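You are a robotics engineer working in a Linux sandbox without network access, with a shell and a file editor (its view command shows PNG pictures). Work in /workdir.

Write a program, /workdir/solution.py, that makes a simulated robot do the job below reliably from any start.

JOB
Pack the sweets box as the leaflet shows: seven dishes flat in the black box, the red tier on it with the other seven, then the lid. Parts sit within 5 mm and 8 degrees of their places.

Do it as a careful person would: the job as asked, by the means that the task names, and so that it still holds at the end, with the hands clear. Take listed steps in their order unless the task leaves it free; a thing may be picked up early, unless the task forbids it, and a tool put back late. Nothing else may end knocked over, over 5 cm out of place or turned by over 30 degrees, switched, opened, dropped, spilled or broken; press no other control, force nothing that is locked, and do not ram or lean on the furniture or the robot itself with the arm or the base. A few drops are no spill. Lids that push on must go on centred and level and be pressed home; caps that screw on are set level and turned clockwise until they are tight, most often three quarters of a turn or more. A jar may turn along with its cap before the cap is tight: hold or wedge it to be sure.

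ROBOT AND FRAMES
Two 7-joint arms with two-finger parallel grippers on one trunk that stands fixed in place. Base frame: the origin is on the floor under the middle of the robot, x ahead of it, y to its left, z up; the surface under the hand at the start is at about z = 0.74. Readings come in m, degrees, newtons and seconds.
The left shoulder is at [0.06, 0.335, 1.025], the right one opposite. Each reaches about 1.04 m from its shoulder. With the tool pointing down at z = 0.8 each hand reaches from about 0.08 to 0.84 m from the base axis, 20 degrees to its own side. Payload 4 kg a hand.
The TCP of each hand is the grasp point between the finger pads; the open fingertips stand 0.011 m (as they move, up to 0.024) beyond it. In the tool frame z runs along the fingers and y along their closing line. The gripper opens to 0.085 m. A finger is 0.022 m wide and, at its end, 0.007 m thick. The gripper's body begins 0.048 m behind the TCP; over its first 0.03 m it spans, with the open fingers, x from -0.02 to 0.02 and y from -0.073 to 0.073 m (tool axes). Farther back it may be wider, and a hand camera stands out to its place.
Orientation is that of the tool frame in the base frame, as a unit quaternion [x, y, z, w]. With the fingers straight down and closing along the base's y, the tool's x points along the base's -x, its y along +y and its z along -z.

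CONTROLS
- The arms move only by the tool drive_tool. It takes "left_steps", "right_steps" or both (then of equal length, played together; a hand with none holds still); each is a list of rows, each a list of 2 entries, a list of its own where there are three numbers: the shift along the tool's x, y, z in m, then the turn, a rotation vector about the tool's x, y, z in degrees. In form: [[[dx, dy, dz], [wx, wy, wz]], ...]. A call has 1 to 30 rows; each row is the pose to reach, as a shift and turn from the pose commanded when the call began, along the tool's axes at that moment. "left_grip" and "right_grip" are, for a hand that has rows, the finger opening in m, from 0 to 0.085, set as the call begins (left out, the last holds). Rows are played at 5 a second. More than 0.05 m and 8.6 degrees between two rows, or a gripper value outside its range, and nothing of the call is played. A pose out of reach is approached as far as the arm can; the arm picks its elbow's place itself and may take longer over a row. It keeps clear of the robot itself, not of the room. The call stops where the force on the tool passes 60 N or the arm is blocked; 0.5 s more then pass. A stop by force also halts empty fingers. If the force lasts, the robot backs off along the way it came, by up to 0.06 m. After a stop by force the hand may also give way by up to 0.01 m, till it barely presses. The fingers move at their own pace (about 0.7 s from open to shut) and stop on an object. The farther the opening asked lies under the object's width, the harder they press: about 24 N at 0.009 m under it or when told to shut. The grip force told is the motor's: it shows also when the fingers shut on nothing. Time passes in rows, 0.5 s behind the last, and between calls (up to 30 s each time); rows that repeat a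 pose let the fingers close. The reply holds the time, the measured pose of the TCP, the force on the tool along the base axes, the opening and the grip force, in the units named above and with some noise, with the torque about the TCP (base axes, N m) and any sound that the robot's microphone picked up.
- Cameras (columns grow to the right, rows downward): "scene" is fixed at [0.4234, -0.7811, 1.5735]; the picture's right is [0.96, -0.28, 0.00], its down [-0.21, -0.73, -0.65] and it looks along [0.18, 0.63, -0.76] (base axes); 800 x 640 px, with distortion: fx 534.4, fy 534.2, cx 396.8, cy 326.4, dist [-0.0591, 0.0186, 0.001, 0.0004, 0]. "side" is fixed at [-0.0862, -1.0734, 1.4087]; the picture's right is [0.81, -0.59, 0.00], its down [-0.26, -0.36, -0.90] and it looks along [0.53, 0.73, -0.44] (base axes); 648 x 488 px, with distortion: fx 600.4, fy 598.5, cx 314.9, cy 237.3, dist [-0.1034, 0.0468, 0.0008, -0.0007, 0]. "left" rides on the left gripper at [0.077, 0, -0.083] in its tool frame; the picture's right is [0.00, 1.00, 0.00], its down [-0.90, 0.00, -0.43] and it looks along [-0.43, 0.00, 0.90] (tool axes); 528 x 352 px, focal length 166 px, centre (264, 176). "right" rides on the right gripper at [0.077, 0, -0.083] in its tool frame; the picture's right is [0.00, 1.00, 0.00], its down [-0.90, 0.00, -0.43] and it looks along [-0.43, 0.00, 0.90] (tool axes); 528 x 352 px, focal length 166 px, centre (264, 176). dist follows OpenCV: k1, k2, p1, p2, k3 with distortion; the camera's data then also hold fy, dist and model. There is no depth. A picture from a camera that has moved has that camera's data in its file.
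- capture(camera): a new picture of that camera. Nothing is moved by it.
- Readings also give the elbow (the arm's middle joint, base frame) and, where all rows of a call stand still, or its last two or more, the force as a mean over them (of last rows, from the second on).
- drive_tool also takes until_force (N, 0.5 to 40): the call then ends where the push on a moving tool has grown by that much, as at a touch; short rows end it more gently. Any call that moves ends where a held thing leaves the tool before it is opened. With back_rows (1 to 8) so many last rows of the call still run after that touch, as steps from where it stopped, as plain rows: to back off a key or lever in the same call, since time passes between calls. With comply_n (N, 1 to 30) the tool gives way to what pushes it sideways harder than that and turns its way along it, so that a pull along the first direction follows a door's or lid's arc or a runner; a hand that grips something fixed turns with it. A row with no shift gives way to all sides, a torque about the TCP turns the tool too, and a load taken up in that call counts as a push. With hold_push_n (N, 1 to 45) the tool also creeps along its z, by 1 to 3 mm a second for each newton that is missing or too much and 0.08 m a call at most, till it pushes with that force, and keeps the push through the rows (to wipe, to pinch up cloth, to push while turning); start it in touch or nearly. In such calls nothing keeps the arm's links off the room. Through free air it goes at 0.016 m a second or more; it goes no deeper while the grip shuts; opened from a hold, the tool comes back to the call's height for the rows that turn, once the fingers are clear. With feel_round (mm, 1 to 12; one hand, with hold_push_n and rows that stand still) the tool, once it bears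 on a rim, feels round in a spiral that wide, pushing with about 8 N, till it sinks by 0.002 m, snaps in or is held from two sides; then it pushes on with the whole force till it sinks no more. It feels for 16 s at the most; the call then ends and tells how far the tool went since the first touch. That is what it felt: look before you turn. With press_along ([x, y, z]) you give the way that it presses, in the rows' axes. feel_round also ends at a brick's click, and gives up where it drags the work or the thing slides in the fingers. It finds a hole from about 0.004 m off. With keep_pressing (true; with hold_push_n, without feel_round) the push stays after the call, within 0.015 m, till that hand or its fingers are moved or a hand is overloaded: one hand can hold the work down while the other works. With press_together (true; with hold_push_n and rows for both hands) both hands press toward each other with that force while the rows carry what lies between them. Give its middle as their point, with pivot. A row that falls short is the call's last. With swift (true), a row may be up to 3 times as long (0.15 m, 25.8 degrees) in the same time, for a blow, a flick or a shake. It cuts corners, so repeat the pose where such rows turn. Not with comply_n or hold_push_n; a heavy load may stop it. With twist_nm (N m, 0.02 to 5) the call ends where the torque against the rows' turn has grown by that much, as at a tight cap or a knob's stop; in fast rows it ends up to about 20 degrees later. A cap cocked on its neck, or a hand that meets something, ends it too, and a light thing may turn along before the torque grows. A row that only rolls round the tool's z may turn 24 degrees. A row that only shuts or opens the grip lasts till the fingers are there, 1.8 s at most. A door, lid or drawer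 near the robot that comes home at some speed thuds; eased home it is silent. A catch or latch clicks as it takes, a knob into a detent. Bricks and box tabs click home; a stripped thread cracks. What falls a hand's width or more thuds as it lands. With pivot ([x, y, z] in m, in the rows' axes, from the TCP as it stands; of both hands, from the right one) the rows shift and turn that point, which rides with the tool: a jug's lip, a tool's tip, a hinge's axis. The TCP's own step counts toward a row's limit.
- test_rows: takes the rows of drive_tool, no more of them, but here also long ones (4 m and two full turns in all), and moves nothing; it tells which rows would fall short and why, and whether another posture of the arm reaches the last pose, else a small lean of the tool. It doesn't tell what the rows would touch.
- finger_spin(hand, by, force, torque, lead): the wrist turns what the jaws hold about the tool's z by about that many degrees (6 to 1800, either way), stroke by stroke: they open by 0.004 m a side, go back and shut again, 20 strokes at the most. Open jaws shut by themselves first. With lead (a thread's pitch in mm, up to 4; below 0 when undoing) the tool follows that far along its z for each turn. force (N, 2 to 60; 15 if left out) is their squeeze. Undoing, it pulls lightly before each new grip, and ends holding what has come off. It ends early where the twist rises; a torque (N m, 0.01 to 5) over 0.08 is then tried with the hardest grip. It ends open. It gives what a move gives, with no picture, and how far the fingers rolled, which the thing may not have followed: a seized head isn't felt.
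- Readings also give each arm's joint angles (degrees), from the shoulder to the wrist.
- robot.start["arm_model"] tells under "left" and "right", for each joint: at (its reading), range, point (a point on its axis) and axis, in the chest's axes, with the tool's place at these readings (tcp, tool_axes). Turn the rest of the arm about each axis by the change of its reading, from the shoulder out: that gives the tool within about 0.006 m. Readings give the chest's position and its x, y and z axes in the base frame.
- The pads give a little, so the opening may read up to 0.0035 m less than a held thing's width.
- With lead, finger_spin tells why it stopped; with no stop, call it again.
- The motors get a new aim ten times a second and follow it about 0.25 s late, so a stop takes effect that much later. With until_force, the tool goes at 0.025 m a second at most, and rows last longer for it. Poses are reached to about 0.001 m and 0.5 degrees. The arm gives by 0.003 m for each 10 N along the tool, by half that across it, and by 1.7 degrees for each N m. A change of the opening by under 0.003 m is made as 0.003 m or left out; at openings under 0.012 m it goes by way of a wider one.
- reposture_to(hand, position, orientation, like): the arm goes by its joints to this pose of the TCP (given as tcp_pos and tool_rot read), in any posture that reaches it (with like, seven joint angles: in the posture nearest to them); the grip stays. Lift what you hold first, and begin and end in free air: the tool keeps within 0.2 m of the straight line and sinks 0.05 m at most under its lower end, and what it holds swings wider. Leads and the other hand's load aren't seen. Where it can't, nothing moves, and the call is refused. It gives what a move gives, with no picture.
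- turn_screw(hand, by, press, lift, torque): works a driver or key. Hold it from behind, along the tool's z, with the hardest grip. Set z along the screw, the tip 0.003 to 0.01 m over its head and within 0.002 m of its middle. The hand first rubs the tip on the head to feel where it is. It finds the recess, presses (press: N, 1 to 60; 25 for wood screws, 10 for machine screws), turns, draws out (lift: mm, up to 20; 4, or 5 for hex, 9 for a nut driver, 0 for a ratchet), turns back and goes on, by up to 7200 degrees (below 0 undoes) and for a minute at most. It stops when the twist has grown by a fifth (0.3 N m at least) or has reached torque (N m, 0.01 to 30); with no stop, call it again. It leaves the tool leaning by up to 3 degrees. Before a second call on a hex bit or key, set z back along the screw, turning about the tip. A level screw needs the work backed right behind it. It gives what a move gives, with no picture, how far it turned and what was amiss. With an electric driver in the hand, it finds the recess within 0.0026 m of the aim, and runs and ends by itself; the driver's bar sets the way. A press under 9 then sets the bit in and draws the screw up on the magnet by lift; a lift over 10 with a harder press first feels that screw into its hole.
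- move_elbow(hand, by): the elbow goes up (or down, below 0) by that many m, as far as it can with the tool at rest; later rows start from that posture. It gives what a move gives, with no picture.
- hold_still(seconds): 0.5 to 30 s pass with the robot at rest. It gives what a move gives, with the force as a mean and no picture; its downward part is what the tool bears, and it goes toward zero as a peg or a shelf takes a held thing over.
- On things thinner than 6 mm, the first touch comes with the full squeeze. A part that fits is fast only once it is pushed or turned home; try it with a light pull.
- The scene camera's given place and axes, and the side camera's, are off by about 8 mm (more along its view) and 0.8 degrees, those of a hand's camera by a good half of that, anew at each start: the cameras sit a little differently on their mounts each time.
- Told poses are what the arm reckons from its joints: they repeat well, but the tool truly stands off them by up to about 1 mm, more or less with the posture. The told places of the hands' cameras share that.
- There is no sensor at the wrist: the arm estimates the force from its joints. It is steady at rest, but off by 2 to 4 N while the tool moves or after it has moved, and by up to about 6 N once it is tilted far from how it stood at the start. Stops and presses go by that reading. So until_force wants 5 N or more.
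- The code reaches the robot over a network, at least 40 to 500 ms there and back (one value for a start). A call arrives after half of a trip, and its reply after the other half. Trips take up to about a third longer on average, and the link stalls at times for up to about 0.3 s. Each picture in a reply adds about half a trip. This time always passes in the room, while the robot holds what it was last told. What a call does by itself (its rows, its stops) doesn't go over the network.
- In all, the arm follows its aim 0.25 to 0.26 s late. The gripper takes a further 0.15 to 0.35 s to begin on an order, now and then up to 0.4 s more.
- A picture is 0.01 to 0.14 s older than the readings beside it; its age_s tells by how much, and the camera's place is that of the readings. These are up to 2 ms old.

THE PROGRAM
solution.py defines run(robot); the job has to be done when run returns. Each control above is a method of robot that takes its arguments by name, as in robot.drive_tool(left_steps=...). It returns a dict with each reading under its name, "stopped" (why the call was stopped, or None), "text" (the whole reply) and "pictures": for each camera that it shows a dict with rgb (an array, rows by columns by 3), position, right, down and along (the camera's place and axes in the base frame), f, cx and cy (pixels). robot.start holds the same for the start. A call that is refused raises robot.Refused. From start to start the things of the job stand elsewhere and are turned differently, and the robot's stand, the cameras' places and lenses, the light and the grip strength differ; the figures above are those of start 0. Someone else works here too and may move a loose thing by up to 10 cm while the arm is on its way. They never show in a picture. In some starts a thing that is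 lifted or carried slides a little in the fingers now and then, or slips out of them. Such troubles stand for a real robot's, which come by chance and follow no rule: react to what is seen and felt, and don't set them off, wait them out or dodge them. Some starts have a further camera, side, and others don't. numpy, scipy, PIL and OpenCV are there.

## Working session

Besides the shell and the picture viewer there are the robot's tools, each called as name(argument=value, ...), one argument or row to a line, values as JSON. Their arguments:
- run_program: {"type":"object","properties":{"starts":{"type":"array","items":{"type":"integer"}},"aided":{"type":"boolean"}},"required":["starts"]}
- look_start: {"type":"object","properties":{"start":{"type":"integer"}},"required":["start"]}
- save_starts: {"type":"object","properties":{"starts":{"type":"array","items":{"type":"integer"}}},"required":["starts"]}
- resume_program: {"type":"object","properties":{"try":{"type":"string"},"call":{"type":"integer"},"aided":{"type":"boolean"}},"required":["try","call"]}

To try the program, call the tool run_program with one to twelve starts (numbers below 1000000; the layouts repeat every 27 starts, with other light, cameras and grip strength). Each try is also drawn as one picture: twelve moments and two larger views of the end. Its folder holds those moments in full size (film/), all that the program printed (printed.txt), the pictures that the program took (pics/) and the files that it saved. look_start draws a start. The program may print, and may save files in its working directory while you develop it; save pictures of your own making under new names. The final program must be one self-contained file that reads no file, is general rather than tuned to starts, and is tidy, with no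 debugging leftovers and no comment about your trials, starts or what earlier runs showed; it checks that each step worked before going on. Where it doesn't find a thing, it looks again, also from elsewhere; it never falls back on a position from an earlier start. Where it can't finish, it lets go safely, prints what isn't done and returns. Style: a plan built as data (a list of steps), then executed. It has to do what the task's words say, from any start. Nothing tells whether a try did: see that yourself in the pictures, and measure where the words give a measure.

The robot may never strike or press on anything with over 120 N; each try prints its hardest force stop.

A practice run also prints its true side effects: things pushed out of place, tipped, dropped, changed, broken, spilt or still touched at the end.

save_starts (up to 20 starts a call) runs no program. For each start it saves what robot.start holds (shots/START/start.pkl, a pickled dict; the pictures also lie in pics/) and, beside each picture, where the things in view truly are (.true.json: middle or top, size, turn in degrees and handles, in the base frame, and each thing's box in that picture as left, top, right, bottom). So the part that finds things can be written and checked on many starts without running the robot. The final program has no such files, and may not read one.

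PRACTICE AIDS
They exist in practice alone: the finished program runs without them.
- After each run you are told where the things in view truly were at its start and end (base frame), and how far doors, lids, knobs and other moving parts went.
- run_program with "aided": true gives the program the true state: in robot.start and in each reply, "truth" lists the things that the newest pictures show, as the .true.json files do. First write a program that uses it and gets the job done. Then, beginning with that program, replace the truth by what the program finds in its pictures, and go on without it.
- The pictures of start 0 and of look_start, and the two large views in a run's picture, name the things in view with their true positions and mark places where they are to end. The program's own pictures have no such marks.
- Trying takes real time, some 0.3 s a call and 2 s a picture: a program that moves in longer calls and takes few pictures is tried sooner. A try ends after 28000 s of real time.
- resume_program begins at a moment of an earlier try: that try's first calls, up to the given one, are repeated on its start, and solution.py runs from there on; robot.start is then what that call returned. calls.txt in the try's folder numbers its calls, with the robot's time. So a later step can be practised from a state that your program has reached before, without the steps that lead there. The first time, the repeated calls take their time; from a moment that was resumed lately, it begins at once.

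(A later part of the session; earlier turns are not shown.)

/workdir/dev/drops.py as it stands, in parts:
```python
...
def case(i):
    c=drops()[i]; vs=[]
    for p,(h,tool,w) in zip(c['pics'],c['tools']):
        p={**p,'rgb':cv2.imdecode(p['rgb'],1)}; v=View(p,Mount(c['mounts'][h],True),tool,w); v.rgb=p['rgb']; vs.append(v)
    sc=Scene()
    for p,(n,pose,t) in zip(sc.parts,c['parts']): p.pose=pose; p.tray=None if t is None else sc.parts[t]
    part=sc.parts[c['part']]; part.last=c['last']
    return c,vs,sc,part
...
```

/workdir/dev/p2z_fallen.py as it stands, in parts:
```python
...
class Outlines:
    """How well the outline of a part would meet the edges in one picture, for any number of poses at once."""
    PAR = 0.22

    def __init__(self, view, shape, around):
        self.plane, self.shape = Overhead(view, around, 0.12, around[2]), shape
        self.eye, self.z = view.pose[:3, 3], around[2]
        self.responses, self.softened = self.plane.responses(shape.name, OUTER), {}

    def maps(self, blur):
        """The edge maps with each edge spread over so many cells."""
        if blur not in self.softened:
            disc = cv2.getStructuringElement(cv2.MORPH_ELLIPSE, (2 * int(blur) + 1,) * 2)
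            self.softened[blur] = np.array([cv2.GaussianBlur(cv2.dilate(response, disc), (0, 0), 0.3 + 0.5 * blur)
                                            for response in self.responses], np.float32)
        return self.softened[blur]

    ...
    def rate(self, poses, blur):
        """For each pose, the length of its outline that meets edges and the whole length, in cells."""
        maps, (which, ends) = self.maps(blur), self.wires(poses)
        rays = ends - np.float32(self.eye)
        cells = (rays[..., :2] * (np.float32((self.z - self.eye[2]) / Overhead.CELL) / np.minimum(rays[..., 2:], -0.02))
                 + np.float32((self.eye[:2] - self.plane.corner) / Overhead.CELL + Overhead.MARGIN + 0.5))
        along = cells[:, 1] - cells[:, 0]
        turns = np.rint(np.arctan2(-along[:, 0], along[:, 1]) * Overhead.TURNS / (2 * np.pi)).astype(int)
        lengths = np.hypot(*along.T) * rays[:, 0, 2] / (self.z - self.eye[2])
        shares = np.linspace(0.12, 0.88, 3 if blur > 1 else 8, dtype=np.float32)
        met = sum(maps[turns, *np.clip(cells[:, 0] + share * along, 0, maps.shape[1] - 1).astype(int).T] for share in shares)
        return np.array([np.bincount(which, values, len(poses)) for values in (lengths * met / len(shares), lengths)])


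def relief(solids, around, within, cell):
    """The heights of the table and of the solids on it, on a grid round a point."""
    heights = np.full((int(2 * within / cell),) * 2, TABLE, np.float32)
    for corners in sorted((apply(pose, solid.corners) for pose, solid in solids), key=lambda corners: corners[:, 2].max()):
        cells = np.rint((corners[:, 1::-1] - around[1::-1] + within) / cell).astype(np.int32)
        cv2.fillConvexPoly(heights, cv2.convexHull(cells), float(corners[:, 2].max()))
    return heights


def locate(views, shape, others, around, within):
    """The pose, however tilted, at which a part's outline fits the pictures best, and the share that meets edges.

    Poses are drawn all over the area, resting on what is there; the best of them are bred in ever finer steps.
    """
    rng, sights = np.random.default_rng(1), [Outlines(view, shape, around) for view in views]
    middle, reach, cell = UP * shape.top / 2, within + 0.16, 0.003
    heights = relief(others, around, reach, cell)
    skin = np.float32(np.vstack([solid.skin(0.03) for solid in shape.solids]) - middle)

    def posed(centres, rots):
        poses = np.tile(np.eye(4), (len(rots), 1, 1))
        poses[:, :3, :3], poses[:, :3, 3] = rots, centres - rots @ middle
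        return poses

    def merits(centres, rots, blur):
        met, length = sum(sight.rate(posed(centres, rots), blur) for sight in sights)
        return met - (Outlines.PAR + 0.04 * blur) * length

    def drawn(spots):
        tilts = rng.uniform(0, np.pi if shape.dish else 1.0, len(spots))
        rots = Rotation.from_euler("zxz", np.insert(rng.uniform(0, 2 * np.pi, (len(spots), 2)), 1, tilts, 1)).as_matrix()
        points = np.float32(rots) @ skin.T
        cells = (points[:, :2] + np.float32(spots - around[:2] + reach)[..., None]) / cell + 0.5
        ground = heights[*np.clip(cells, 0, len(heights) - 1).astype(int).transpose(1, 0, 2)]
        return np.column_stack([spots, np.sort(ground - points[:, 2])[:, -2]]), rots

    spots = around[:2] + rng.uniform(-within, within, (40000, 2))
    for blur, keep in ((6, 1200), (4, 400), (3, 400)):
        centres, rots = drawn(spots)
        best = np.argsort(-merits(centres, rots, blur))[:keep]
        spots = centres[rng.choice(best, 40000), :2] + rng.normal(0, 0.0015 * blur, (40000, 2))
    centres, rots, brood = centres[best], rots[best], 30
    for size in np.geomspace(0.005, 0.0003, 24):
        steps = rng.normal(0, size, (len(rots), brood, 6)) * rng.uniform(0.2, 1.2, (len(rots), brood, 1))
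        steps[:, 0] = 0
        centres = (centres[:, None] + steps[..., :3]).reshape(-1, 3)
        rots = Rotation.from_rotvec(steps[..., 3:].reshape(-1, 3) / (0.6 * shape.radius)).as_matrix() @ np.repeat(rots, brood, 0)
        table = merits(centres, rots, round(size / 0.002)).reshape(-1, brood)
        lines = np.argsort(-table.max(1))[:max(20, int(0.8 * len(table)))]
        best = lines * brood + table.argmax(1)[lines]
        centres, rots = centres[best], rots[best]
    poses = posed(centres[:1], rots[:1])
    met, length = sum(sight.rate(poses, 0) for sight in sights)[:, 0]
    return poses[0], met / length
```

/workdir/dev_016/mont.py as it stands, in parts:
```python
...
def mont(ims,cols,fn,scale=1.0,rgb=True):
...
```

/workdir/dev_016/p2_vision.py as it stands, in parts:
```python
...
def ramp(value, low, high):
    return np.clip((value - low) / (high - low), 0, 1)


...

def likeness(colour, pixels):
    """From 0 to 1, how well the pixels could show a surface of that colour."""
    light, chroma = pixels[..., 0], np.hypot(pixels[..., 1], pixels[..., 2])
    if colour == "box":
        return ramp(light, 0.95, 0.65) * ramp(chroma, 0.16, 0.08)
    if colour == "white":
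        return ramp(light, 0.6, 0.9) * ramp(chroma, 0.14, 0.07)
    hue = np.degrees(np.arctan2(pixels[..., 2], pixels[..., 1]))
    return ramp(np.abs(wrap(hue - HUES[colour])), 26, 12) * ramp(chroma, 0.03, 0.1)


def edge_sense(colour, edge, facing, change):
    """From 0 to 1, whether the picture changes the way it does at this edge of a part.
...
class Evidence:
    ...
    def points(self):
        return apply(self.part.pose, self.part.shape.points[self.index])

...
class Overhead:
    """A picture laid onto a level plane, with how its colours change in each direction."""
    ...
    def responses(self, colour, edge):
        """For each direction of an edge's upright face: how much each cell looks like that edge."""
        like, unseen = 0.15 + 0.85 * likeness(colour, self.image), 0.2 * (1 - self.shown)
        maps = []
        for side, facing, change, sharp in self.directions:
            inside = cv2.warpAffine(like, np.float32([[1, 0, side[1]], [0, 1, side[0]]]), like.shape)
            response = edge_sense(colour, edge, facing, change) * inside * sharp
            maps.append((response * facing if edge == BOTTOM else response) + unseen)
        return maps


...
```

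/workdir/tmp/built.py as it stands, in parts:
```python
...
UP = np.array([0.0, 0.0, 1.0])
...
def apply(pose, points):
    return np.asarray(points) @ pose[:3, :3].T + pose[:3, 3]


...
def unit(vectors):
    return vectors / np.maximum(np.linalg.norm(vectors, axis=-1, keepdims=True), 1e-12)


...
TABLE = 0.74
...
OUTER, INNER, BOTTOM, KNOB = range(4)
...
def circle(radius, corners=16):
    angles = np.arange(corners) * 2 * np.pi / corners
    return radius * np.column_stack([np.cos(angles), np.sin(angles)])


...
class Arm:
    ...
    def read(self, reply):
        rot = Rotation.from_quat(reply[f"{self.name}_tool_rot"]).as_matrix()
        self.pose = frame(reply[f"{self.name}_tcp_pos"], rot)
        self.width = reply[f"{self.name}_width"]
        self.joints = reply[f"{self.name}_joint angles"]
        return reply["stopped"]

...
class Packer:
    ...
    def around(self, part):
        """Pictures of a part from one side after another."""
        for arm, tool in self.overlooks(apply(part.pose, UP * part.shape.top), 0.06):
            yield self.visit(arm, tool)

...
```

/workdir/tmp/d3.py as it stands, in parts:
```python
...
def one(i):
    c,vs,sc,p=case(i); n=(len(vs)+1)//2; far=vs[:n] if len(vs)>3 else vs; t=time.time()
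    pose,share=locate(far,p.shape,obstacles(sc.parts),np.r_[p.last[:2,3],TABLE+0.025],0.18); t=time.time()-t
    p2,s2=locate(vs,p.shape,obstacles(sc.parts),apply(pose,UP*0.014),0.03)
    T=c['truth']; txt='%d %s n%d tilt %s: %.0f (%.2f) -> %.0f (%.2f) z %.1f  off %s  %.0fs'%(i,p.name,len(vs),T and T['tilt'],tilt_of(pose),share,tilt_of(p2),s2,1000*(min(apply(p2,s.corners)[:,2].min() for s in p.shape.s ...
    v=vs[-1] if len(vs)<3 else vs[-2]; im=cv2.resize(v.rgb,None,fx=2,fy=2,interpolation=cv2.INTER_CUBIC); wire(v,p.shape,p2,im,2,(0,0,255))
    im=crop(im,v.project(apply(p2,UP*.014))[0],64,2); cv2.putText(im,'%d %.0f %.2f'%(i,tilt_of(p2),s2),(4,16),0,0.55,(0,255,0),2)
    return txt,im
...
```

View /workdir/tmp/m1.png

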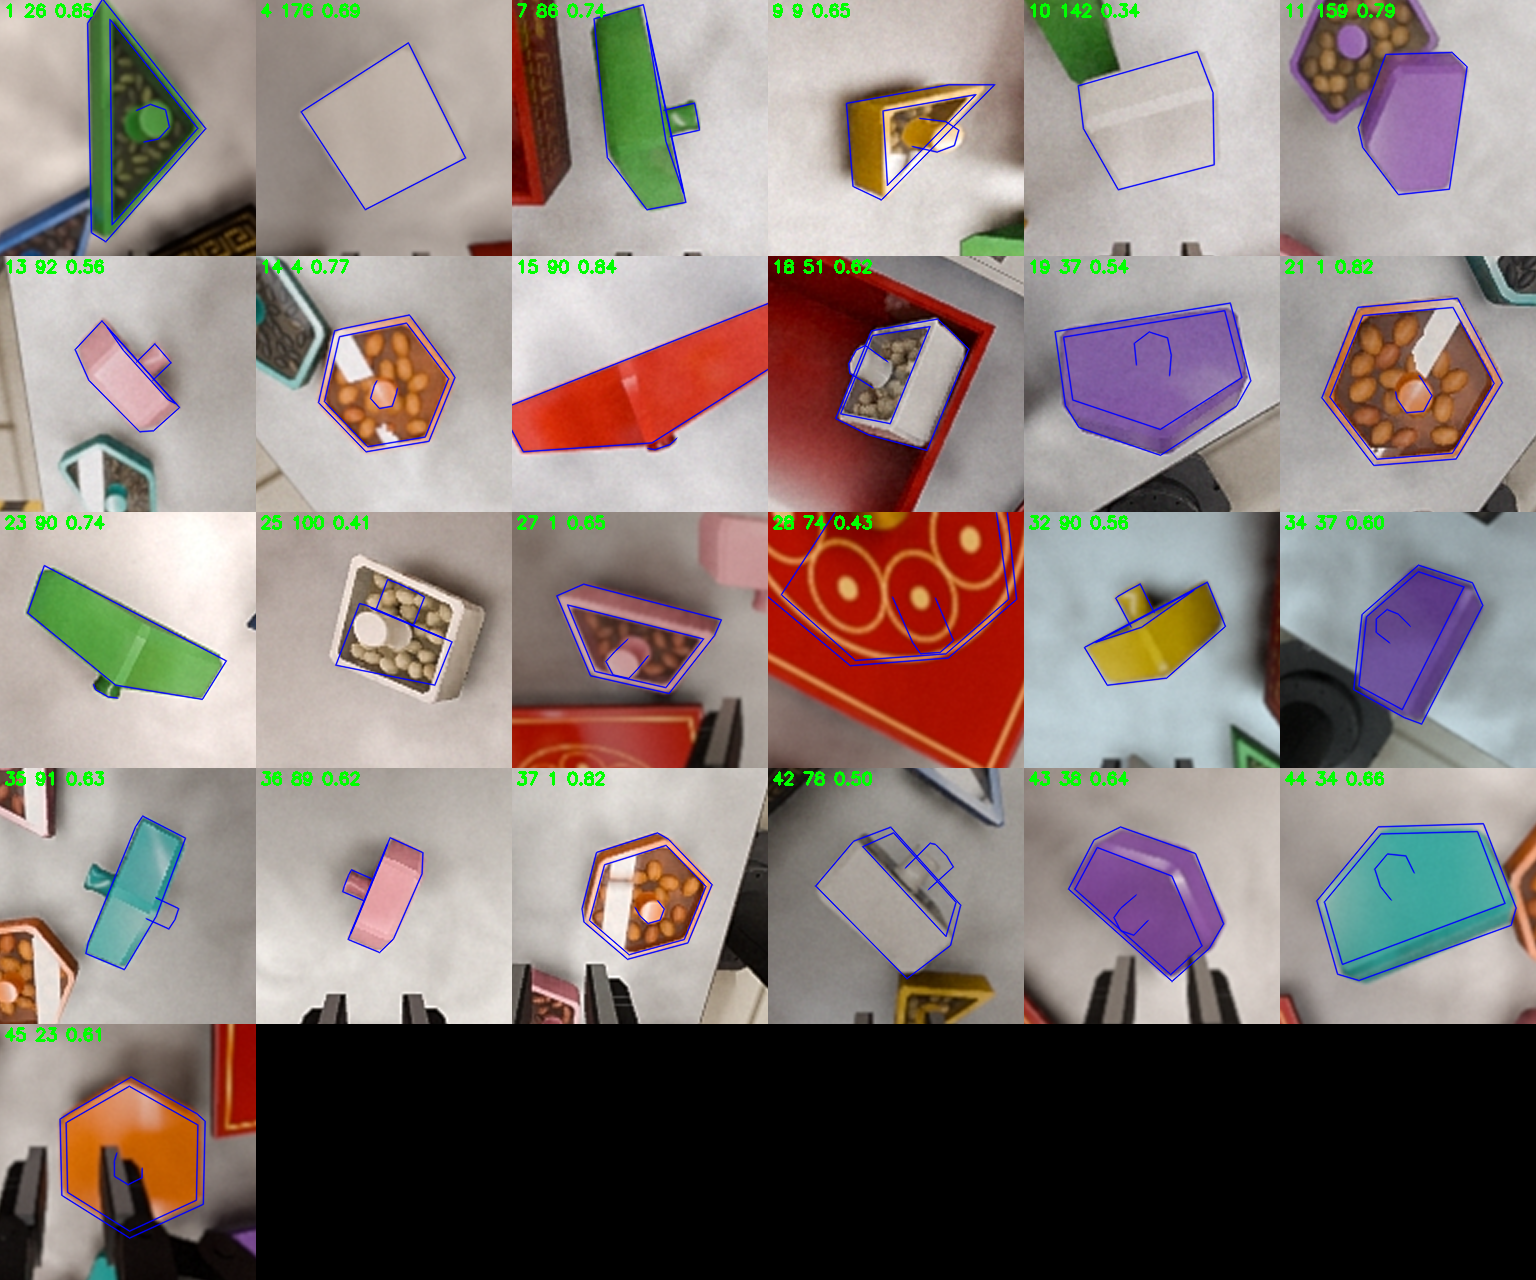

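```bash
cd /workdir && python3 - <<'E'
p='dev/p2z_fallen.py'; s=open(p).read()
a=s.index('def locate(')
s=s[:a]+'''def locate(views, shape, others, around, within):
    """The pose, however tilted, at which a part's outline fits the pictures best, and the share that meets edges.

    Poses are drawn all over the area, resting on what is there. The best of them, and the same ones turned
    over, are then improved in ever finer random steps.
    """
    rng, sights = np.random.default_rng(1), [Outlines(view, shape, around) for view in views]
    middle, ground = UP * shape.top / 2, Relief(others, around)
    skin = np.float32(np.vstack([solid.skin(0.03) for solid in shape.solids]) - middle).T

    def posed(centres, rots):
        poses = np.tile(np.eye(4), (len(rots), 1, 1))
        poses[:, :3, :3], poses[:, :3, 3] = rots, centres - rots @ middle
        return poses

    def merits(centres, rots, blur):
        met, length = sum(sight.rate(posed(centres, rots), blur) for sight in sights)
        return met - (0.3 + 0.03 * blur) * length - 1e3 * (centres[:, 2] < ground.at(*centres.T[:2]))

    def drawn(spots):
        tilts = rng.uniform(0, np.pi if shape.dish else 1.0, len(spots))
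        rots = Rotation.from_euler("zxz", np.insert(rng.uniform(0, 2 * np.pi, (len(spots), 2)), 1, tilts, 1)).as_matrix()
        x, y, z = (np.float32(rots) @ skin).transpose(1, 0, 2)
        return np.column_stack([spots, np.sort(ground.at(x + spots[:, :1], y + spots[:, 1:]) - z)[:, -2]]), rots

    def improved(centres, rots, steps, blur, keep):
        centres = (centres[:, None] + steps[..., :3]).reshape(-1, 3)
        rots = np.repeat(rots, steps.shape[1], 0) @ Rotation.from_rotvec(steps[..., 3:].reshape(-1, 3)).as_matrix()
        centres[:, 2] = np.maximum(centres[:, 2], TABLE - 0.001 - (rots[:, 2] @ skin).min(1))
        table = merits(centres, rots, blur).reshape(len(steps), -1)
        lines = np.argsort(-table.max(1))[:keep]
        best = lines * steps.shape[1] + table.argmax(1)[lines]
        return centres[best], rots[best]

    spots = around[:2] + rng.uniform(-within, within, (60000, 2))
    for blur, keep in ((6, 3000), (4, 1000), (3, 600)):
        centres, rots = drawn(spots)
        best = np.argsort(-merits(centres, rots, blur))[:keep]
        spots = centres[rng.choice(best, len(spots)), :2] + rng.normal(0, 0.0015 * blur, spots.shape)
    centres, rots = centres[best], rots[best]
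    for number, size in enumerate(np.geomspace(0.005, 0.0003, 28)):
        steps = rng.normal(0, size, (len(rots), 30, 6)) * np.linspace(0, 1.3, 30)[:, None]
        steps[..., 3:] /= 0.6 * shape.radius
        centres, rots = improved(centres, rots, steps, round(size / 0.002), max(30, int(0.8 * len(rots))))
        if shape.dish and number in (5, 11):
            flips = np.tile(np.pad(circle(np.pi, 120)[:60], ((0, 0), (3, 1))), (len(rots), 1, 1))
            centres, rots = map(np.concatenate, zip((centres, rots), improved(centres, rots, flips, 1, None)))
    poses = posed(centres[:1], rots[:1])
    met, length = sum(sight.rate(poses, 0) for sight in sights)[:, 0]
    return poses[0], met / length
'''
a=s.index('def relief('); b=s.index('def locate(')
s=s[:a]+'''class Relief:
    """The heights of the table and of the solids on it, round a point."""
    CELL, CELLS = 0.002, 400

    def __init__(self, solids, around):
        self.corner = around[:2] - self.CELL * self.CELLS / 2
        self.heights = np.full((self.CELLS, self.CELLS), TABLE, np.float32)
        for corners in sorted((apply(pose, solid.corners) for pose, solid in solids), key=lambda points: points[:, 2].max()):
            cells = np.int32((corners[:, :2] - self.corner) / self.CELL)
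            cv2.fillConvexPoly(self.heights, cv2.convexHull(cells), float(corners[:, 2].max()))

    def at(self, x, y):
        columns, rows = (np.clip((along - start) / self.CELL, 0, self.CELLS - 1).astype(int)
                         for along, start in zip((x, y), self.corner))
        return self.heights[rows, columns]


'''+s[b:]
s=s.replace('''    PAR = 0.22
''','').replace('''        self.responses, self.softened = self.plane.responses(shape.name, OUTER), {}
''','''        self.responses, self.softened = self.plane.borders(shape.name), {}
''')
open(p,'w').write(s)
p='dev/p2_vision.py'; s=open(p).read()
s=s.replace('''            inside = cv2.warpAffine(like, np.float32([[1, 0, side[1]], [0, 1, side[0]]]), like.shape)
            response = edge_sense(colour, edge, facing, change) * inside * sharp
            maps.append((response * facing if edge == BOTTOM else response) + unseen)
        return maps
''','''            response = edge_sense(colour, edge, facing, change) * slid(like, side) * sharp
            maps.append((response * facing if edge == BOTTOM else response) + unseen)
        return maps

    def borders(self, colour):
        """For each outward direction: how much each cell looks like the border of a patch of that colour."""
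        like, maps = likeness(colour, self.image), []
        for side, facing, change, sharp in self.directions:
            inside, outside = slid(like, side), slid(like, -side)
            sense = edge_sense(colour, OUTER, facing, change) * ramp(inside - outside, -0.3, -0.05)
            maps.append(np.maximum(sense, 0.6 * (colour == "white")) * inside * sharp + 0.3 * (1 - self.shown))
        return maps


def slid(image, by):
    return cv2.warpAffine(image, np.float32([[1, 0, by[1]], [0, 1, by[0]]]), image.shape)
''')
open(p,'w').write(s)
E
OMP_NUM_THREADS=1 timeout 570 python3 tmp/d3.py
```

```text
1 green n6 tilt 28: 26 (0.82) -> 25 (0.83) z -1.0  off 16  4s
4 white n6 tilt 180: 5 (0.43) -> 177 (0.58) z -1.0  off 1  4s
7 green n6 tilt 90: 88 (0.75) -> 88 (0.75) z -0.7  off 2  4s
9 yellow n2 tilt 90: 85 (0.74) -> 85 (0.74) z -0.5  off 2  3s
10 white n6 tilt 143: 144 (0.48) -> 143 (0.47) z -1.0  off 2  4s
11 purple n6 tilt 158: 167 (0.79) -> 160 (0.77) z -1.0  off 2  4s
13 pink n6 tilt 90: 92 (0.51) -> 93 (0.55) z -0.2  off 2  4s
14 orange n6 tilt []: 1 (0.74) -> 1 (0.74) z -1.0  off []  5s
15 red n6 tilt 90: 90 (0.82) -> 90 (0.79) z -1.0  off 3  4s
18 white n4 tilt 51: 50 (0.57) -> 50 (0.63) z 11.8  off 1  3s
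19 purple n6 tilt 141: 141 (0.89) -> 141 (0.86) z -1.0  off 3  4s
21 orange n6 tilt []: 1 (0.81) -> 1 (0.81) z -0.8  off []  5s
23 green n6 tilt 90: 91 (0.75) -> 91 (0.72) z -0.8  off 3  4s
25 yellow n2 tilt 90: 57 (0.41) -> 55 (0.41) z 3.1  off 326  2s
27 pink n6 tilt 90: 3 (0.38) -> 90 (0.37) z 6.8  off 84  4s
28 orange n5 tilt []: 68 (0.43) -> 75 (0.38) z 1.0  off []  5s
32 yellow n2 tilt 90: 90 (0.58) -> 90 (0.58) z -0.7  off 2  3s
34 purple n6 tilt 143: 143 (0.82) -> 39 (0.56) z -1.0  off 7  4s
35 teal n6 tilt 90: 89 (0.78) -> 89 (0.76) z -0.0  off 2  4s
36 pink n2 tilt 90: 88 (0.62) -> 89 (0.62) z 0.6  off 2  3s
37 orange n6 tilt []: 2 (0.83) -> 1 (0.81) z -1.0  off []  4s
42 white n6 tilt 90: 101 (0.58) -> 78 (0.54) z -1.0  off 2  4s
43 purple n2 tilt 141: 40 (0.63) -> 39 (0.62) z -1.0  off 9  3s
44 teal n6 tilt 145: 35 (0.64) -> 34 (0.62) z -1.0  off 6  4s
45 orange n6 tilt []: 24 (0.65) -> 27 (0.63) z -0.8  off []  4s
```

```bash
cd /workdir && python3 - <<'E'
p='dev/p2z_fallen.py'; s=open(p).read()
s=s.replace("return met - (0.3 + 0.03 * blur) * length - 1e3 * (centres[:, 2] < ground.at(*centres.T[:2]))","return met * (met / length) ** 1.7 * (centres[:, 2] > ground.at(*centres.T[:2]))")
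open(p,'w').write(s)
p='dev/p2_vision.py'; s=open(p).read()
s=s.replace('''            inside, outside = slid(like, side), slid(like, -side)
            sense = edge_sense(colour, OUTER, facing, change) * ramp(inside - outside, -0.3, -0.05)
            maps.append(np.maximum(sense, 0.6 * (colour == "white")) * inside * sharp + 0.3 * (1 - self.shown))
''','''            inside = slid(like, 1.3 * side)
            gain = inside - slid(like, -1.5 * side)
            sense = edge_sense(colour, OUTER, facing, change) * ramp(gain, -0.2, -0.03)
            sense = np.maximum(sense, 0.6 if colour == "white" else ramp(gain, 0.2, 0.6))
            maps.append(sense * ramp(inside, 0.1, 0.8) * sharp + 0.35 * (1 - self.shown))
''')
open(p,'w').write(s)
E
OMP_NUM_THREADS=1 timeout 570 python3 tmp/d3.py; cat > tmp/d4.py <<'E'
import sys; sys.path.insert(0,'/workdir/dev')
from drops import *
ims=[]
for i in map(int,sys.argv[1:]):
    c,vs,sc,p=case(i)
    for v in vs[:2]:
        o=Outlines(v,p.shape,np.r_[p.last[:2,3],TABLE+0.025]); m=np.uint8(255*np.clip(np.max(o.responses,0),0,1))[::-1,::-1]
        ims+=[np.hstack([v.rgb,cv2.cvtColor(cv2.resize(m,(352,352)),cv2.COLOR_GRAY2RGB)])]
mont(ims,2,'/workdir/tmp/m2.png',0.9)
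E
python3 tmp/d4.py 25 27 28
```

```text
1 green n6 tilt 28: 26 (0.84) -> 26 (0.85) z -1.0  off 16  4s
4 white n6 tilt 180: 180 (0.57) -> 179 (0.58) z -1.0  off 1  4s
7 green n6 tilt 90: 90 (0.88) -> 90 (0.89) z -1.0  off 2  4s
9 yellow n2 tilt 90: 85 (0.74) -> 93 (0.81) z -0.1  off 2  3s
10 white n6 tilt 143: 144 (0.50) -> 144 (0.49) z -0.6  off 2  4s
11 purple n6 tilt 158: 159 (0.83) -> 159 (0.79) z -1.0  off 2  4s
13 pink n6 tilt 90: 91 (0.55) -> 92 (0.58) z -0.4  off 2  4s
14 orange n6 tilt []: 1 (0.70) -> 0 (0.71) z -1.0  off []  5s
15 red n6 tilt 90: 65 (0.46) -> 71 (0.35) z 36.9  off 324  4s
18 white n4 tilt 51: 49 (0.60) -> 51 (0.65) z 9.8  off 1  3s
19 purple n6 tilt 141: 141 (0.92) -> 142 (0.89) z -1.0  off 3  4s
21 orange n6 tilt []: 0 (0.79) -> 1 (0.80) z -1.0  off []  5s
23 green n6 tilt 90: 91 (0.79) -> 91 (0.76) z -0.9  off 3  4s
25 yellow n2 tilt 90: 39 (0.41) -> 56 (0.42) z 4.5  off 320  3s
27 pink n6 tilt 90: 5 (0.40) -> 23 (0.36) z 2.6  off 82  4s
28 orange n5 tilt []: 66 (0.45) -> 74 (0.38) z -1.0  off []  5s
32 yellow n2 tilt 90: 91 (0.60) -> 90 (0.60) z -0.1  off 2  3s
34 purple n6 tilt 143: 143 (0.83) -> 142 (0.86) z -0.8  off 1  4s
35 teal n6 tilt 90: 90 (0.85) -> 91 (0.84) z -0.8  off 3  5s
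36 pink n2 tilt 90: 59 (0.38) -> 61 (0.42) z 1.7  off 286  3s
37 orange n6 tilt []: 2 (0.83) -> 1 (0.81) z 0.0  off []  5s
42 white n6 tilt 90: 102 (0.59) -> 78 (0.54) z -1.0  off 2  4s
43 purple n2 tilt 141: 138 (0.85) -> 142 (0.85) z -1.0  off 1  3s
44 teal n6 tilt 145: 147 (0.89) -> 147 (0.89) z -1.0  off 1  4s
45 orange n6 tilt []: 156 (0.86) -> 155 (0.85) z -1.0  off []  5s
```

View /workdir/tmp/m2.png

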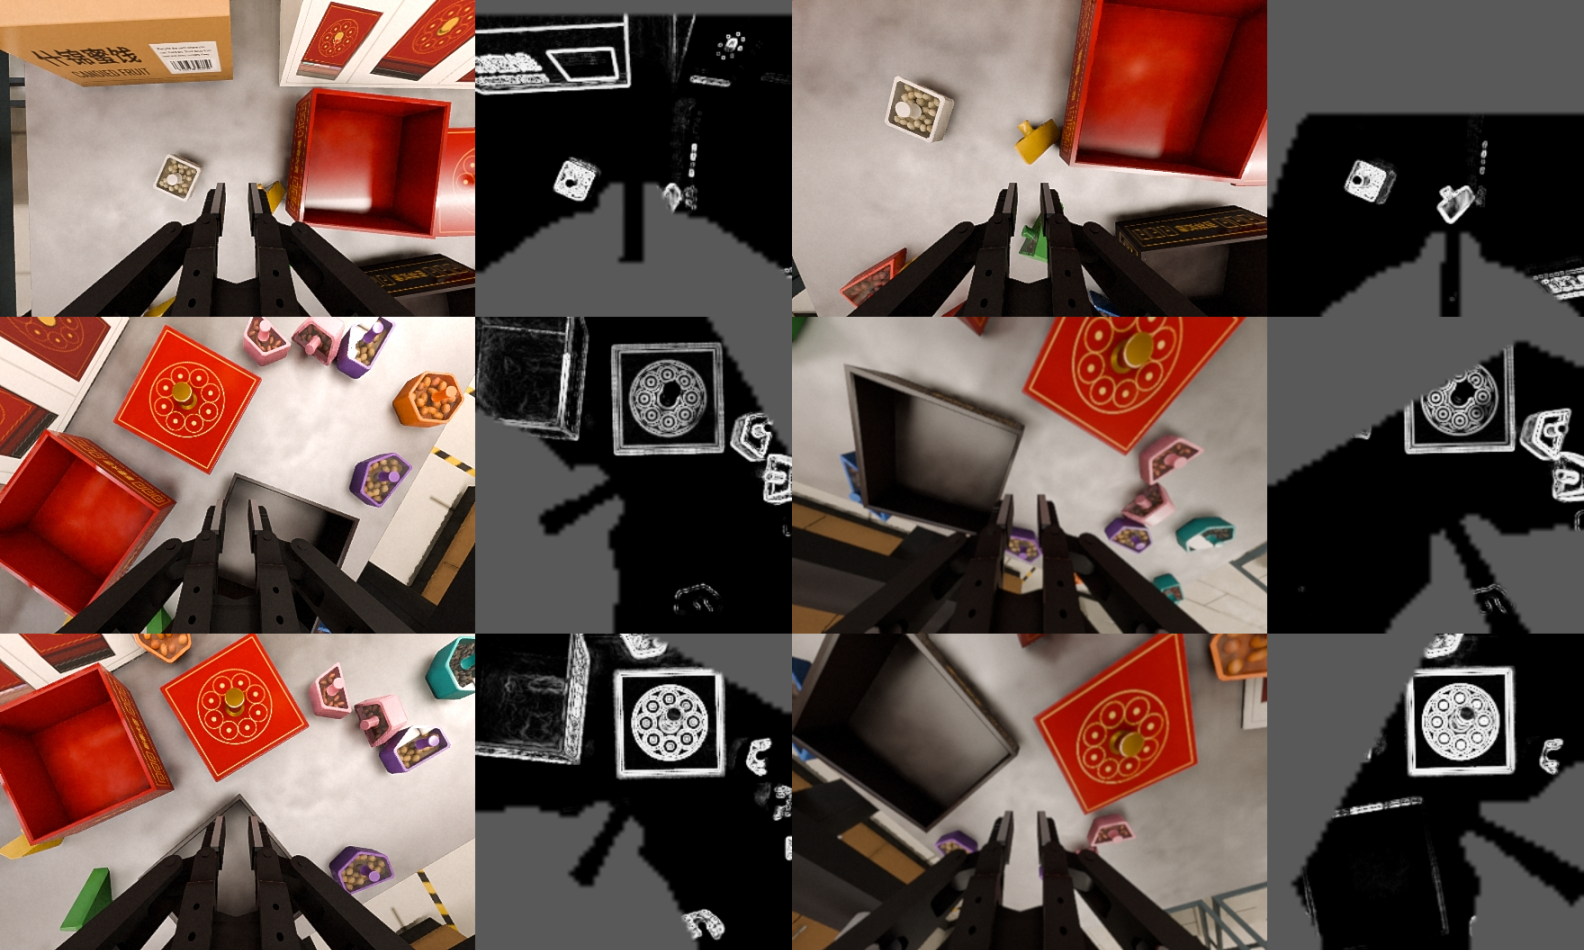

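```bash
cd /workdir && python3 - <<'E'
p='dev/p2z_fallen.py'; s=open(p).read()
s=s.replace('''        """The edge maps with each edge spread over so many cells."""''','''        """The edge maps with each edge spread over so many cells; patterns, with edges every way, count less."""''')
s=s.replace('''            self.softened[blur] = np.array([cv2.GaussianBlur(cv2.dilate(response, disc), (0, 0), 0.3 + 0.5 * blur)
                                            for response in self.responses], np.float32)
''','''            maps = np.array([cv2.GaussianBlur(cv2.dilate(response, disc), (0, 0), 0.3 + 0.5 * blur)
                             for response in self.responses], np.float32)
            self.softened[blur] = maps * (1 - 0.15 * min(blur, 5) * np.sqrt(maps).mean(0) ** 2)
''')
s=s.replace('''    spots = around[:2] + rng.uniform(-within, within, (60000, 2))
    for blur, keep in ((6, 3000), (4, 1000), (3, 600)):
        centres, rots = drawn(spots)
        best = np.argsort(-merits(centres, rots, blur))[:keep]
''','''    spots = around[:2] + rng.uniform(-within, within, (80000, 2))
    for blur, keep in ((6, 3000), (4, 1500), (3, 700)):
        centres, rots = drawn(spots)
        best = leaders(merits(centres, rots, blur), spots, keep)
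''')
s=s.replace('''def locate(''','''def leaders(merits, spots, count):
    """The numbers of the best trials, with a share for each patch of the table that looks promising."""
    order = np.argsort(-merits)[:10 * count]
    patches, ranks = np.floor(spots[order] / 0.04) @ [1, 1000], np.zeros(len(order))
    for patch in np.unique(patches):
        ranks[patches == patch] = np.arange(np.sum(patches == patch))
    return order[np.argsort(-merits[order] / (1 + 6 * ranks / count))[:count]]


def locate(''')
s=s.replace("Overhead(view, around, 0.12, around[2])","Overhead(view, around, 0.2, around[2])")
s=s.replace("CELL, CELLS = 0.002, 400","CELL, CELLS = 0.002, 420")
open(p,'w').write(s)
p='dev/p2_vision.py'; s=open(p).read()
s=s.replace('''        like, maps = likeness(colour, self.image), []
        for side''','''        like, maps = likeness(colour, self.image, 19), []
        if colour == "pink":
            like *= ramp(np.hypot(self.image[..., 1], self.image[..., 2]) / (np.abs(self.image[..., 0]) + 0.01), 0.55, 0.38)
        for side''')
s=s.replace("def likeness(colour, pixels):","def likeness(colour, pixels, tolerance=26):").replace("HUES[colour])), 26, 12)","HUES[colour])), tolerance, 0.46 * tolerance)")
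open(p,'w').write(s)
E
sed -i 's/TABLE+0.025\],0.18)/TABLE+0.025],0.26)/' tmp/d3.py; OMP_NUM_THREADS=1 timeout 570 python3 tmp/d3.py $(seq 0 45)
```

```text
0 red n6 tilt 0: 1 (0.88) -> 0 (0.87) z -0.4  off 12  5s
1 green n6 tilt 28: 34 (0.79) -> 27 (0.83) z -0.9  off 16  5s
2 blue n6 tilt 0: 3 (0.92) -> 1 (0.92) z 5.8  off 0  5s
3 yellow n2 tilt 0: 3 (0.86) -> 4 (0.86) z 0.4  off 7  3s
4 white n6 tilt 180: 71 (0.35) -> 79 (0.35) z 96.3  off 430  6s
5 purple n4 tilt 0: 2 (0.78) -> 1 (0.78) z 0.2  off 2  4s
6 teal n6 tilt 0: 1 (0.93) -> 2 (0.92) z -1.0  off 2  6s
7 green n6 tilt 90: 77 (0.35) -> 72 (0.35) z 69.7  off 478  5s
8 blue n6 tilt 0: 4 (0.88) -> 4 (0.87) z -0.7  off 1  6s
9 yellow n2 tilt 90: 85 (0.74) -> 93 (0.81) z -0.6  off 2  4s
10 white n6 tilt 143: 70 (0.35) -> 66 (0.35) z 100.5  off 491  5s
11 purple n6 tilt 158: 81 (0.35) -> 79 (0.35) z 140.7  off 546  6s
12 teal n6 tilt 0: 1 (0.77) -> 2 (0.78) z -0.9  off 2  6s
13 pink n6 tilt 90: 67 (0.35) -> 79 (0.35) z 147.8  off 462  5s
14 orange n6 tilt []: 0 (0.59) -> 0 (0.59) z -1.0  off []  6s
15 red n6 tilt 90: 81 (0.35) -> 75 (0.35) z 35.3  off 576  4s
16 blue n6 tilt 0: 6 (0.82) -> 3 (0.86) z -1.0  off 0  5s
17 yellow n6 tilt 0: 1 (0.70) -> 1 (0.78) z 5.7  off 6  5s
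18 white n4 tilt 51: 49 (0.60) -> 51 (0.65) z 9.2  off 1  3s
19 purple n6 tilt 141: 82 (0.35) -> 81 (0.35) z 88.7  off 519  5s
20 teal n6 tilt 0: 2 (0.87) -> 2 (0.87) z -0.8  off 2  5s
21 orange n6 tilt []: 0 (0.76) -> 1 (0.77) z -1.0  off []  6s
22 red n6 tilt 0: 0 (0.84) -> 0 (0.83) z -0.8  off 14  5s
23 green n6 tilt 90: 74 (0.35) -> 75 (0.35) z 65.0  off 469  4s
24 blue n6 tilt 0: 3 (0.74) -> 1 (0.81) z -0.4  off 1  5s
25 yellow n2 tilt 90: 90 (0.54) -> 91 (0.56) z -1.0  off 4  3s
26 white n2 tilt 0: 3 (0.80) -> 3 (0.81) z 2.4  off 0  3s
27 pink n6 tilt 90: 72 (0.35) -> 75 (0.35) z 94.1  off 618  5s
28 orange n5 tilt []: 70 (0.41) -> 20 (0.32) z -1.0  off []  6s
29 red n6 tilt 0: 2 (0.88) -> 0 (0.88) z -0.8  off 14  4s
30 green n6 tilt 0: 78 (0.35) -> 73 (0.35) z 65.0  off 480  4s
31 blue n6 tilt 0: 0 (0.82) -> 2 (0.83) z -1.0  off 1  5s
32 yellow n2 tilt 90: 66 (0.35) -> 67 (0.35) z 91.4  off 551  3s
33 white n4 tilt 0: 64 (0.35) -> 73 (0.35) z 130.4  off 374  3s
34 purple n6 tilt 143: 79 (0.35) -> 82 (0.35) z 143.6  off 376  5s
35 teal n6 tilt 90: 70 (0.35) -> 74 (0.35) z 135.7  off 411  5s
36 pink n2 tilt 90: 78 (0.35) -> 77 (0.35) z 156.6  off 621  3s
37 orange n6 tilt []: 1 (0.78) -> 1 (0.78) z -1.0  off []  6s
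38 red n6 tilt 0: 4 (0.85) -> 0 (0.84) z -0.8  off 13  4s
39 green n6 tilt 0: 4 (0.74) -> 1 (0.84) z -0.9  off 19  4s
40 blue n6 tilt 0: 2 (0.83) -> 2 (0.84) z -0.4  off 0  5s
41 yellow n6 tilt 0: 1 (0.78) -> 2 (0.82) z -1.0  off 6  5s
42 white n6 tilt 90: 80 (0.35) -> 72 (0.35) z 99.6  off 425  5s
43 purple n2 tilt 141: 142 (0.85) -> 140 (0.84) z -1.0  off 2  4s
44 teal n6 tilt 145: 147 (0.89) -> 147 (0.89) z -1.0  off 1  5s
45 orange n6 tilt []: 155 (0.85) -> 156 (0.83) z -1.0  off []  5s
```

```bash
cd /workdir && python3 - <<'E'
p='dev/p2z_fallen.py'; s=open(p).read()
a=s.index("        lengths = np.hypot(*along.T)"); b=s.index("class Relief")
s=s[:a]+'''        shares = np.linspace(0.12, 0.88, 3 if blur > 1 else 8, dtype=np.float32)[:, None, None]
        rows, columns = np.clip(cells[:, 0] + shares * along, 0, maps.shape[1] - 1).astype(int).transpose(2, 0, 1)
        lengths = np.linalg.norm(np.cross(unit(rays[:, 0]), rays[:, 1]), axis=1)
        return np.array([np.bincount(which, lengths * values.mean(0), len(poses))
                         for values in (maps[turns, rows, columns], self.plane.shown[rows, columns])])


'''+s[b:]
s=s.replace("the length of its outline that meets edges and the whole length, in cells.","the length of its outline that meets edges and the length that is in view.")
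s=s.replace("met * (met / length) ** 1.7","met * (met / (length + 0.05)) ** 1.7").replace("return poses[0], met / length","return poses[0], met / (length + 0.05)")
open(p,'w').write(s)
p='dev/p2_vision.py'; s=open(p).read()
s=s.replace(" * sharp + 0.35 * (1 - self.shown))"," * sharp)")
open(p,'w').write(s)
E
OMP_NUM_THREADS=1 timeout 570 python3 tmp/d3.py $(seq 0 45)
```

```text
0 red n6 tilt 0: 1 (0.87) -> 1 (0.86) z -0.7  off 12  6s
1 green n6 tilt 28: 34 (0.78) -> 26 (0.82) z -0.8  off 16  6s
2 blue n6 tilt 0: 3 (0.89) -> 1 (0.90) z 5.9  off 0  6s
3 yellow n2 tilt 0: 5 (0.81) -> 4 (0.81) z -0.2  off 7  4s
4 white n6 tilt 180: 179 (0.54) -> 179 (0.55) z -0.9  off 1  5s
5 purple n4 tilt 0: 3 (0.75) -> 1 (0.76) z -1.0  off 2  5s
6 teal n6 tilt 0: 0 (0.90) -> 1 (0.91) z -0.8  off 2  7s
7 green n6 tilt 90: 90 (0.82) -> 90 (0.84) z -0.8  off 2  6s
8 blue n6 tilt 0: 4 (0.85) -> 4 (0.85) z -0.5  off 1  6s
9 yellow n2 tilt 90: 85 (0.71) -> 85 (0.71) z 1.1  off 1  4s
10 white n6 tilt 143: 144 (0.51) -> 143 (0.49) z -0.9  off 2  6s
11 purple n6 tilt 158: 158 (0.79) -> 159 (0.77) z -1.0  off 2  7s
12 teal n6 tilt 0: 1 (0.76) -> 2 (0.78) z -1.0  off 2  7s
13 pink n6 tilt 90: 91 (0.52) -> 92 (0.57) z -0.3  off 2  7s
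14 orange n6 tilt []: 0 (0.58) -> 0 (0.58) z -1.0  off []  8s
15 red n6 tilt 90: 90 (0.79) -> 90 (0.78) z -0.8  off 2  6s
16 blue n6 tilt 0: 7 (0.79) -> 2 (0.84) z -0.3  off 0  6s
17 yellow n6 tilt 0: 0 (0.79) -> 1 (0.83) z 5.6  off 6  6s
18 white n4 tilt 51: 49 (0.70) -> 51 (0.71) z 10.7  off 1  4s
19 purple n6 tilt 141: 141 (0.86) -> 141 (0.86) z -1.0  off 2  6s
20 teal n6 tilt 0: 3 (0.85) -> 1 (0.85) z -0.4  off 2  6s
21 orange n6 tilt []: 1 (0.74) -> 1 (0.76) z -1.0  off []  7s
22 red n6 tilt 0: 1 (0.82) -> 1 (0.82) z -1.0  off 14  6s
23 green n6 tilt 90: 92 (0.76) -> 90 (0.73) z -0.7  off 2  6s
24 blue n6 tilt 0: 3 (0.72) -> 1 (0.79) z -0.9  off 1  6s
25 yellow n2 tilt 90: 92 (0.60) -> 91 (0.59) z -0.6  off 4  4s
26 white n2 tilt 0: 3 (0.78) -> 3 (0.79) z 1.4  off 0  4s
27 pink n6 tilt 90: 92 (0.55) -> 91 (0.59) z -0.7  off 2  6s
28 orange n5 tilt []: 71 (0.40) -> 13 (0.31) z -0.8  off []  8s
29 red n6 tilt 0: 0 (0.87) -> 1 (0.88) z -0.9  off 14  6s
30 green n6 tilt 0: 0 (0.65) -> 1 (0.73) z -1.0  off 18  6s
31 blue n6 tilt 0: 1 (0.80) -> 1 (0.82) z -0.5  off 1  6s
32 yellow n2 tilt 90: 90 (0.68) -> 90 (0.69) z -1.0  off 1  4s
33 white n4 tilt 0: 2 (0.56) -> 2 (0.64) z -0.7  off 1  5s
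34 purple n6 tilt 143: 143 (0.81) -> 143 (0.85) z -1.0  off 1  7s
35 teal n6 tilt 90: 89 (0.83) -> 91 (0.83) z -0.3  off 3  7s
36 pink n2 tilt 90: 89 (0.59) -> 89 (0.59) z 2.3  off 2  5s
37 orange n6 tilt []: 1 (0.77) -> 1 (0.77) z -1.0  off []  8s
38 red n6 tilt 0: 1 (0.83) -> 3 (0.84) z -1.0  off 13  6s
39 green n6 tilt 0: 2 (0.72) -> 1 (0.83) z -1.0  off 19  6s
40 blue n6 tilt 0: 2 (0.80) -> 3 (0.83) z -0.6  off 0  7s
41 yellow n6 tilt 0: 1 (0.77) -> 2 (0.81) z -0.5  off 6  6s
42 white n6 tilt 90: 101 (0.57) -> 89 (0.52) z -0.9  off 15  6s
43 purple n2 tilt 141: 143 (0.83) -> 143 (0.83) z -1.0  off 1  5s
44 teal n6 tilt 145: 147 (0.85) -> 147 (0.87) z -1.0  off 1  7s
45 orange n6 tilt []: 156 (0.86) -> 156 (0.90) z -1.0  off []  7s
```

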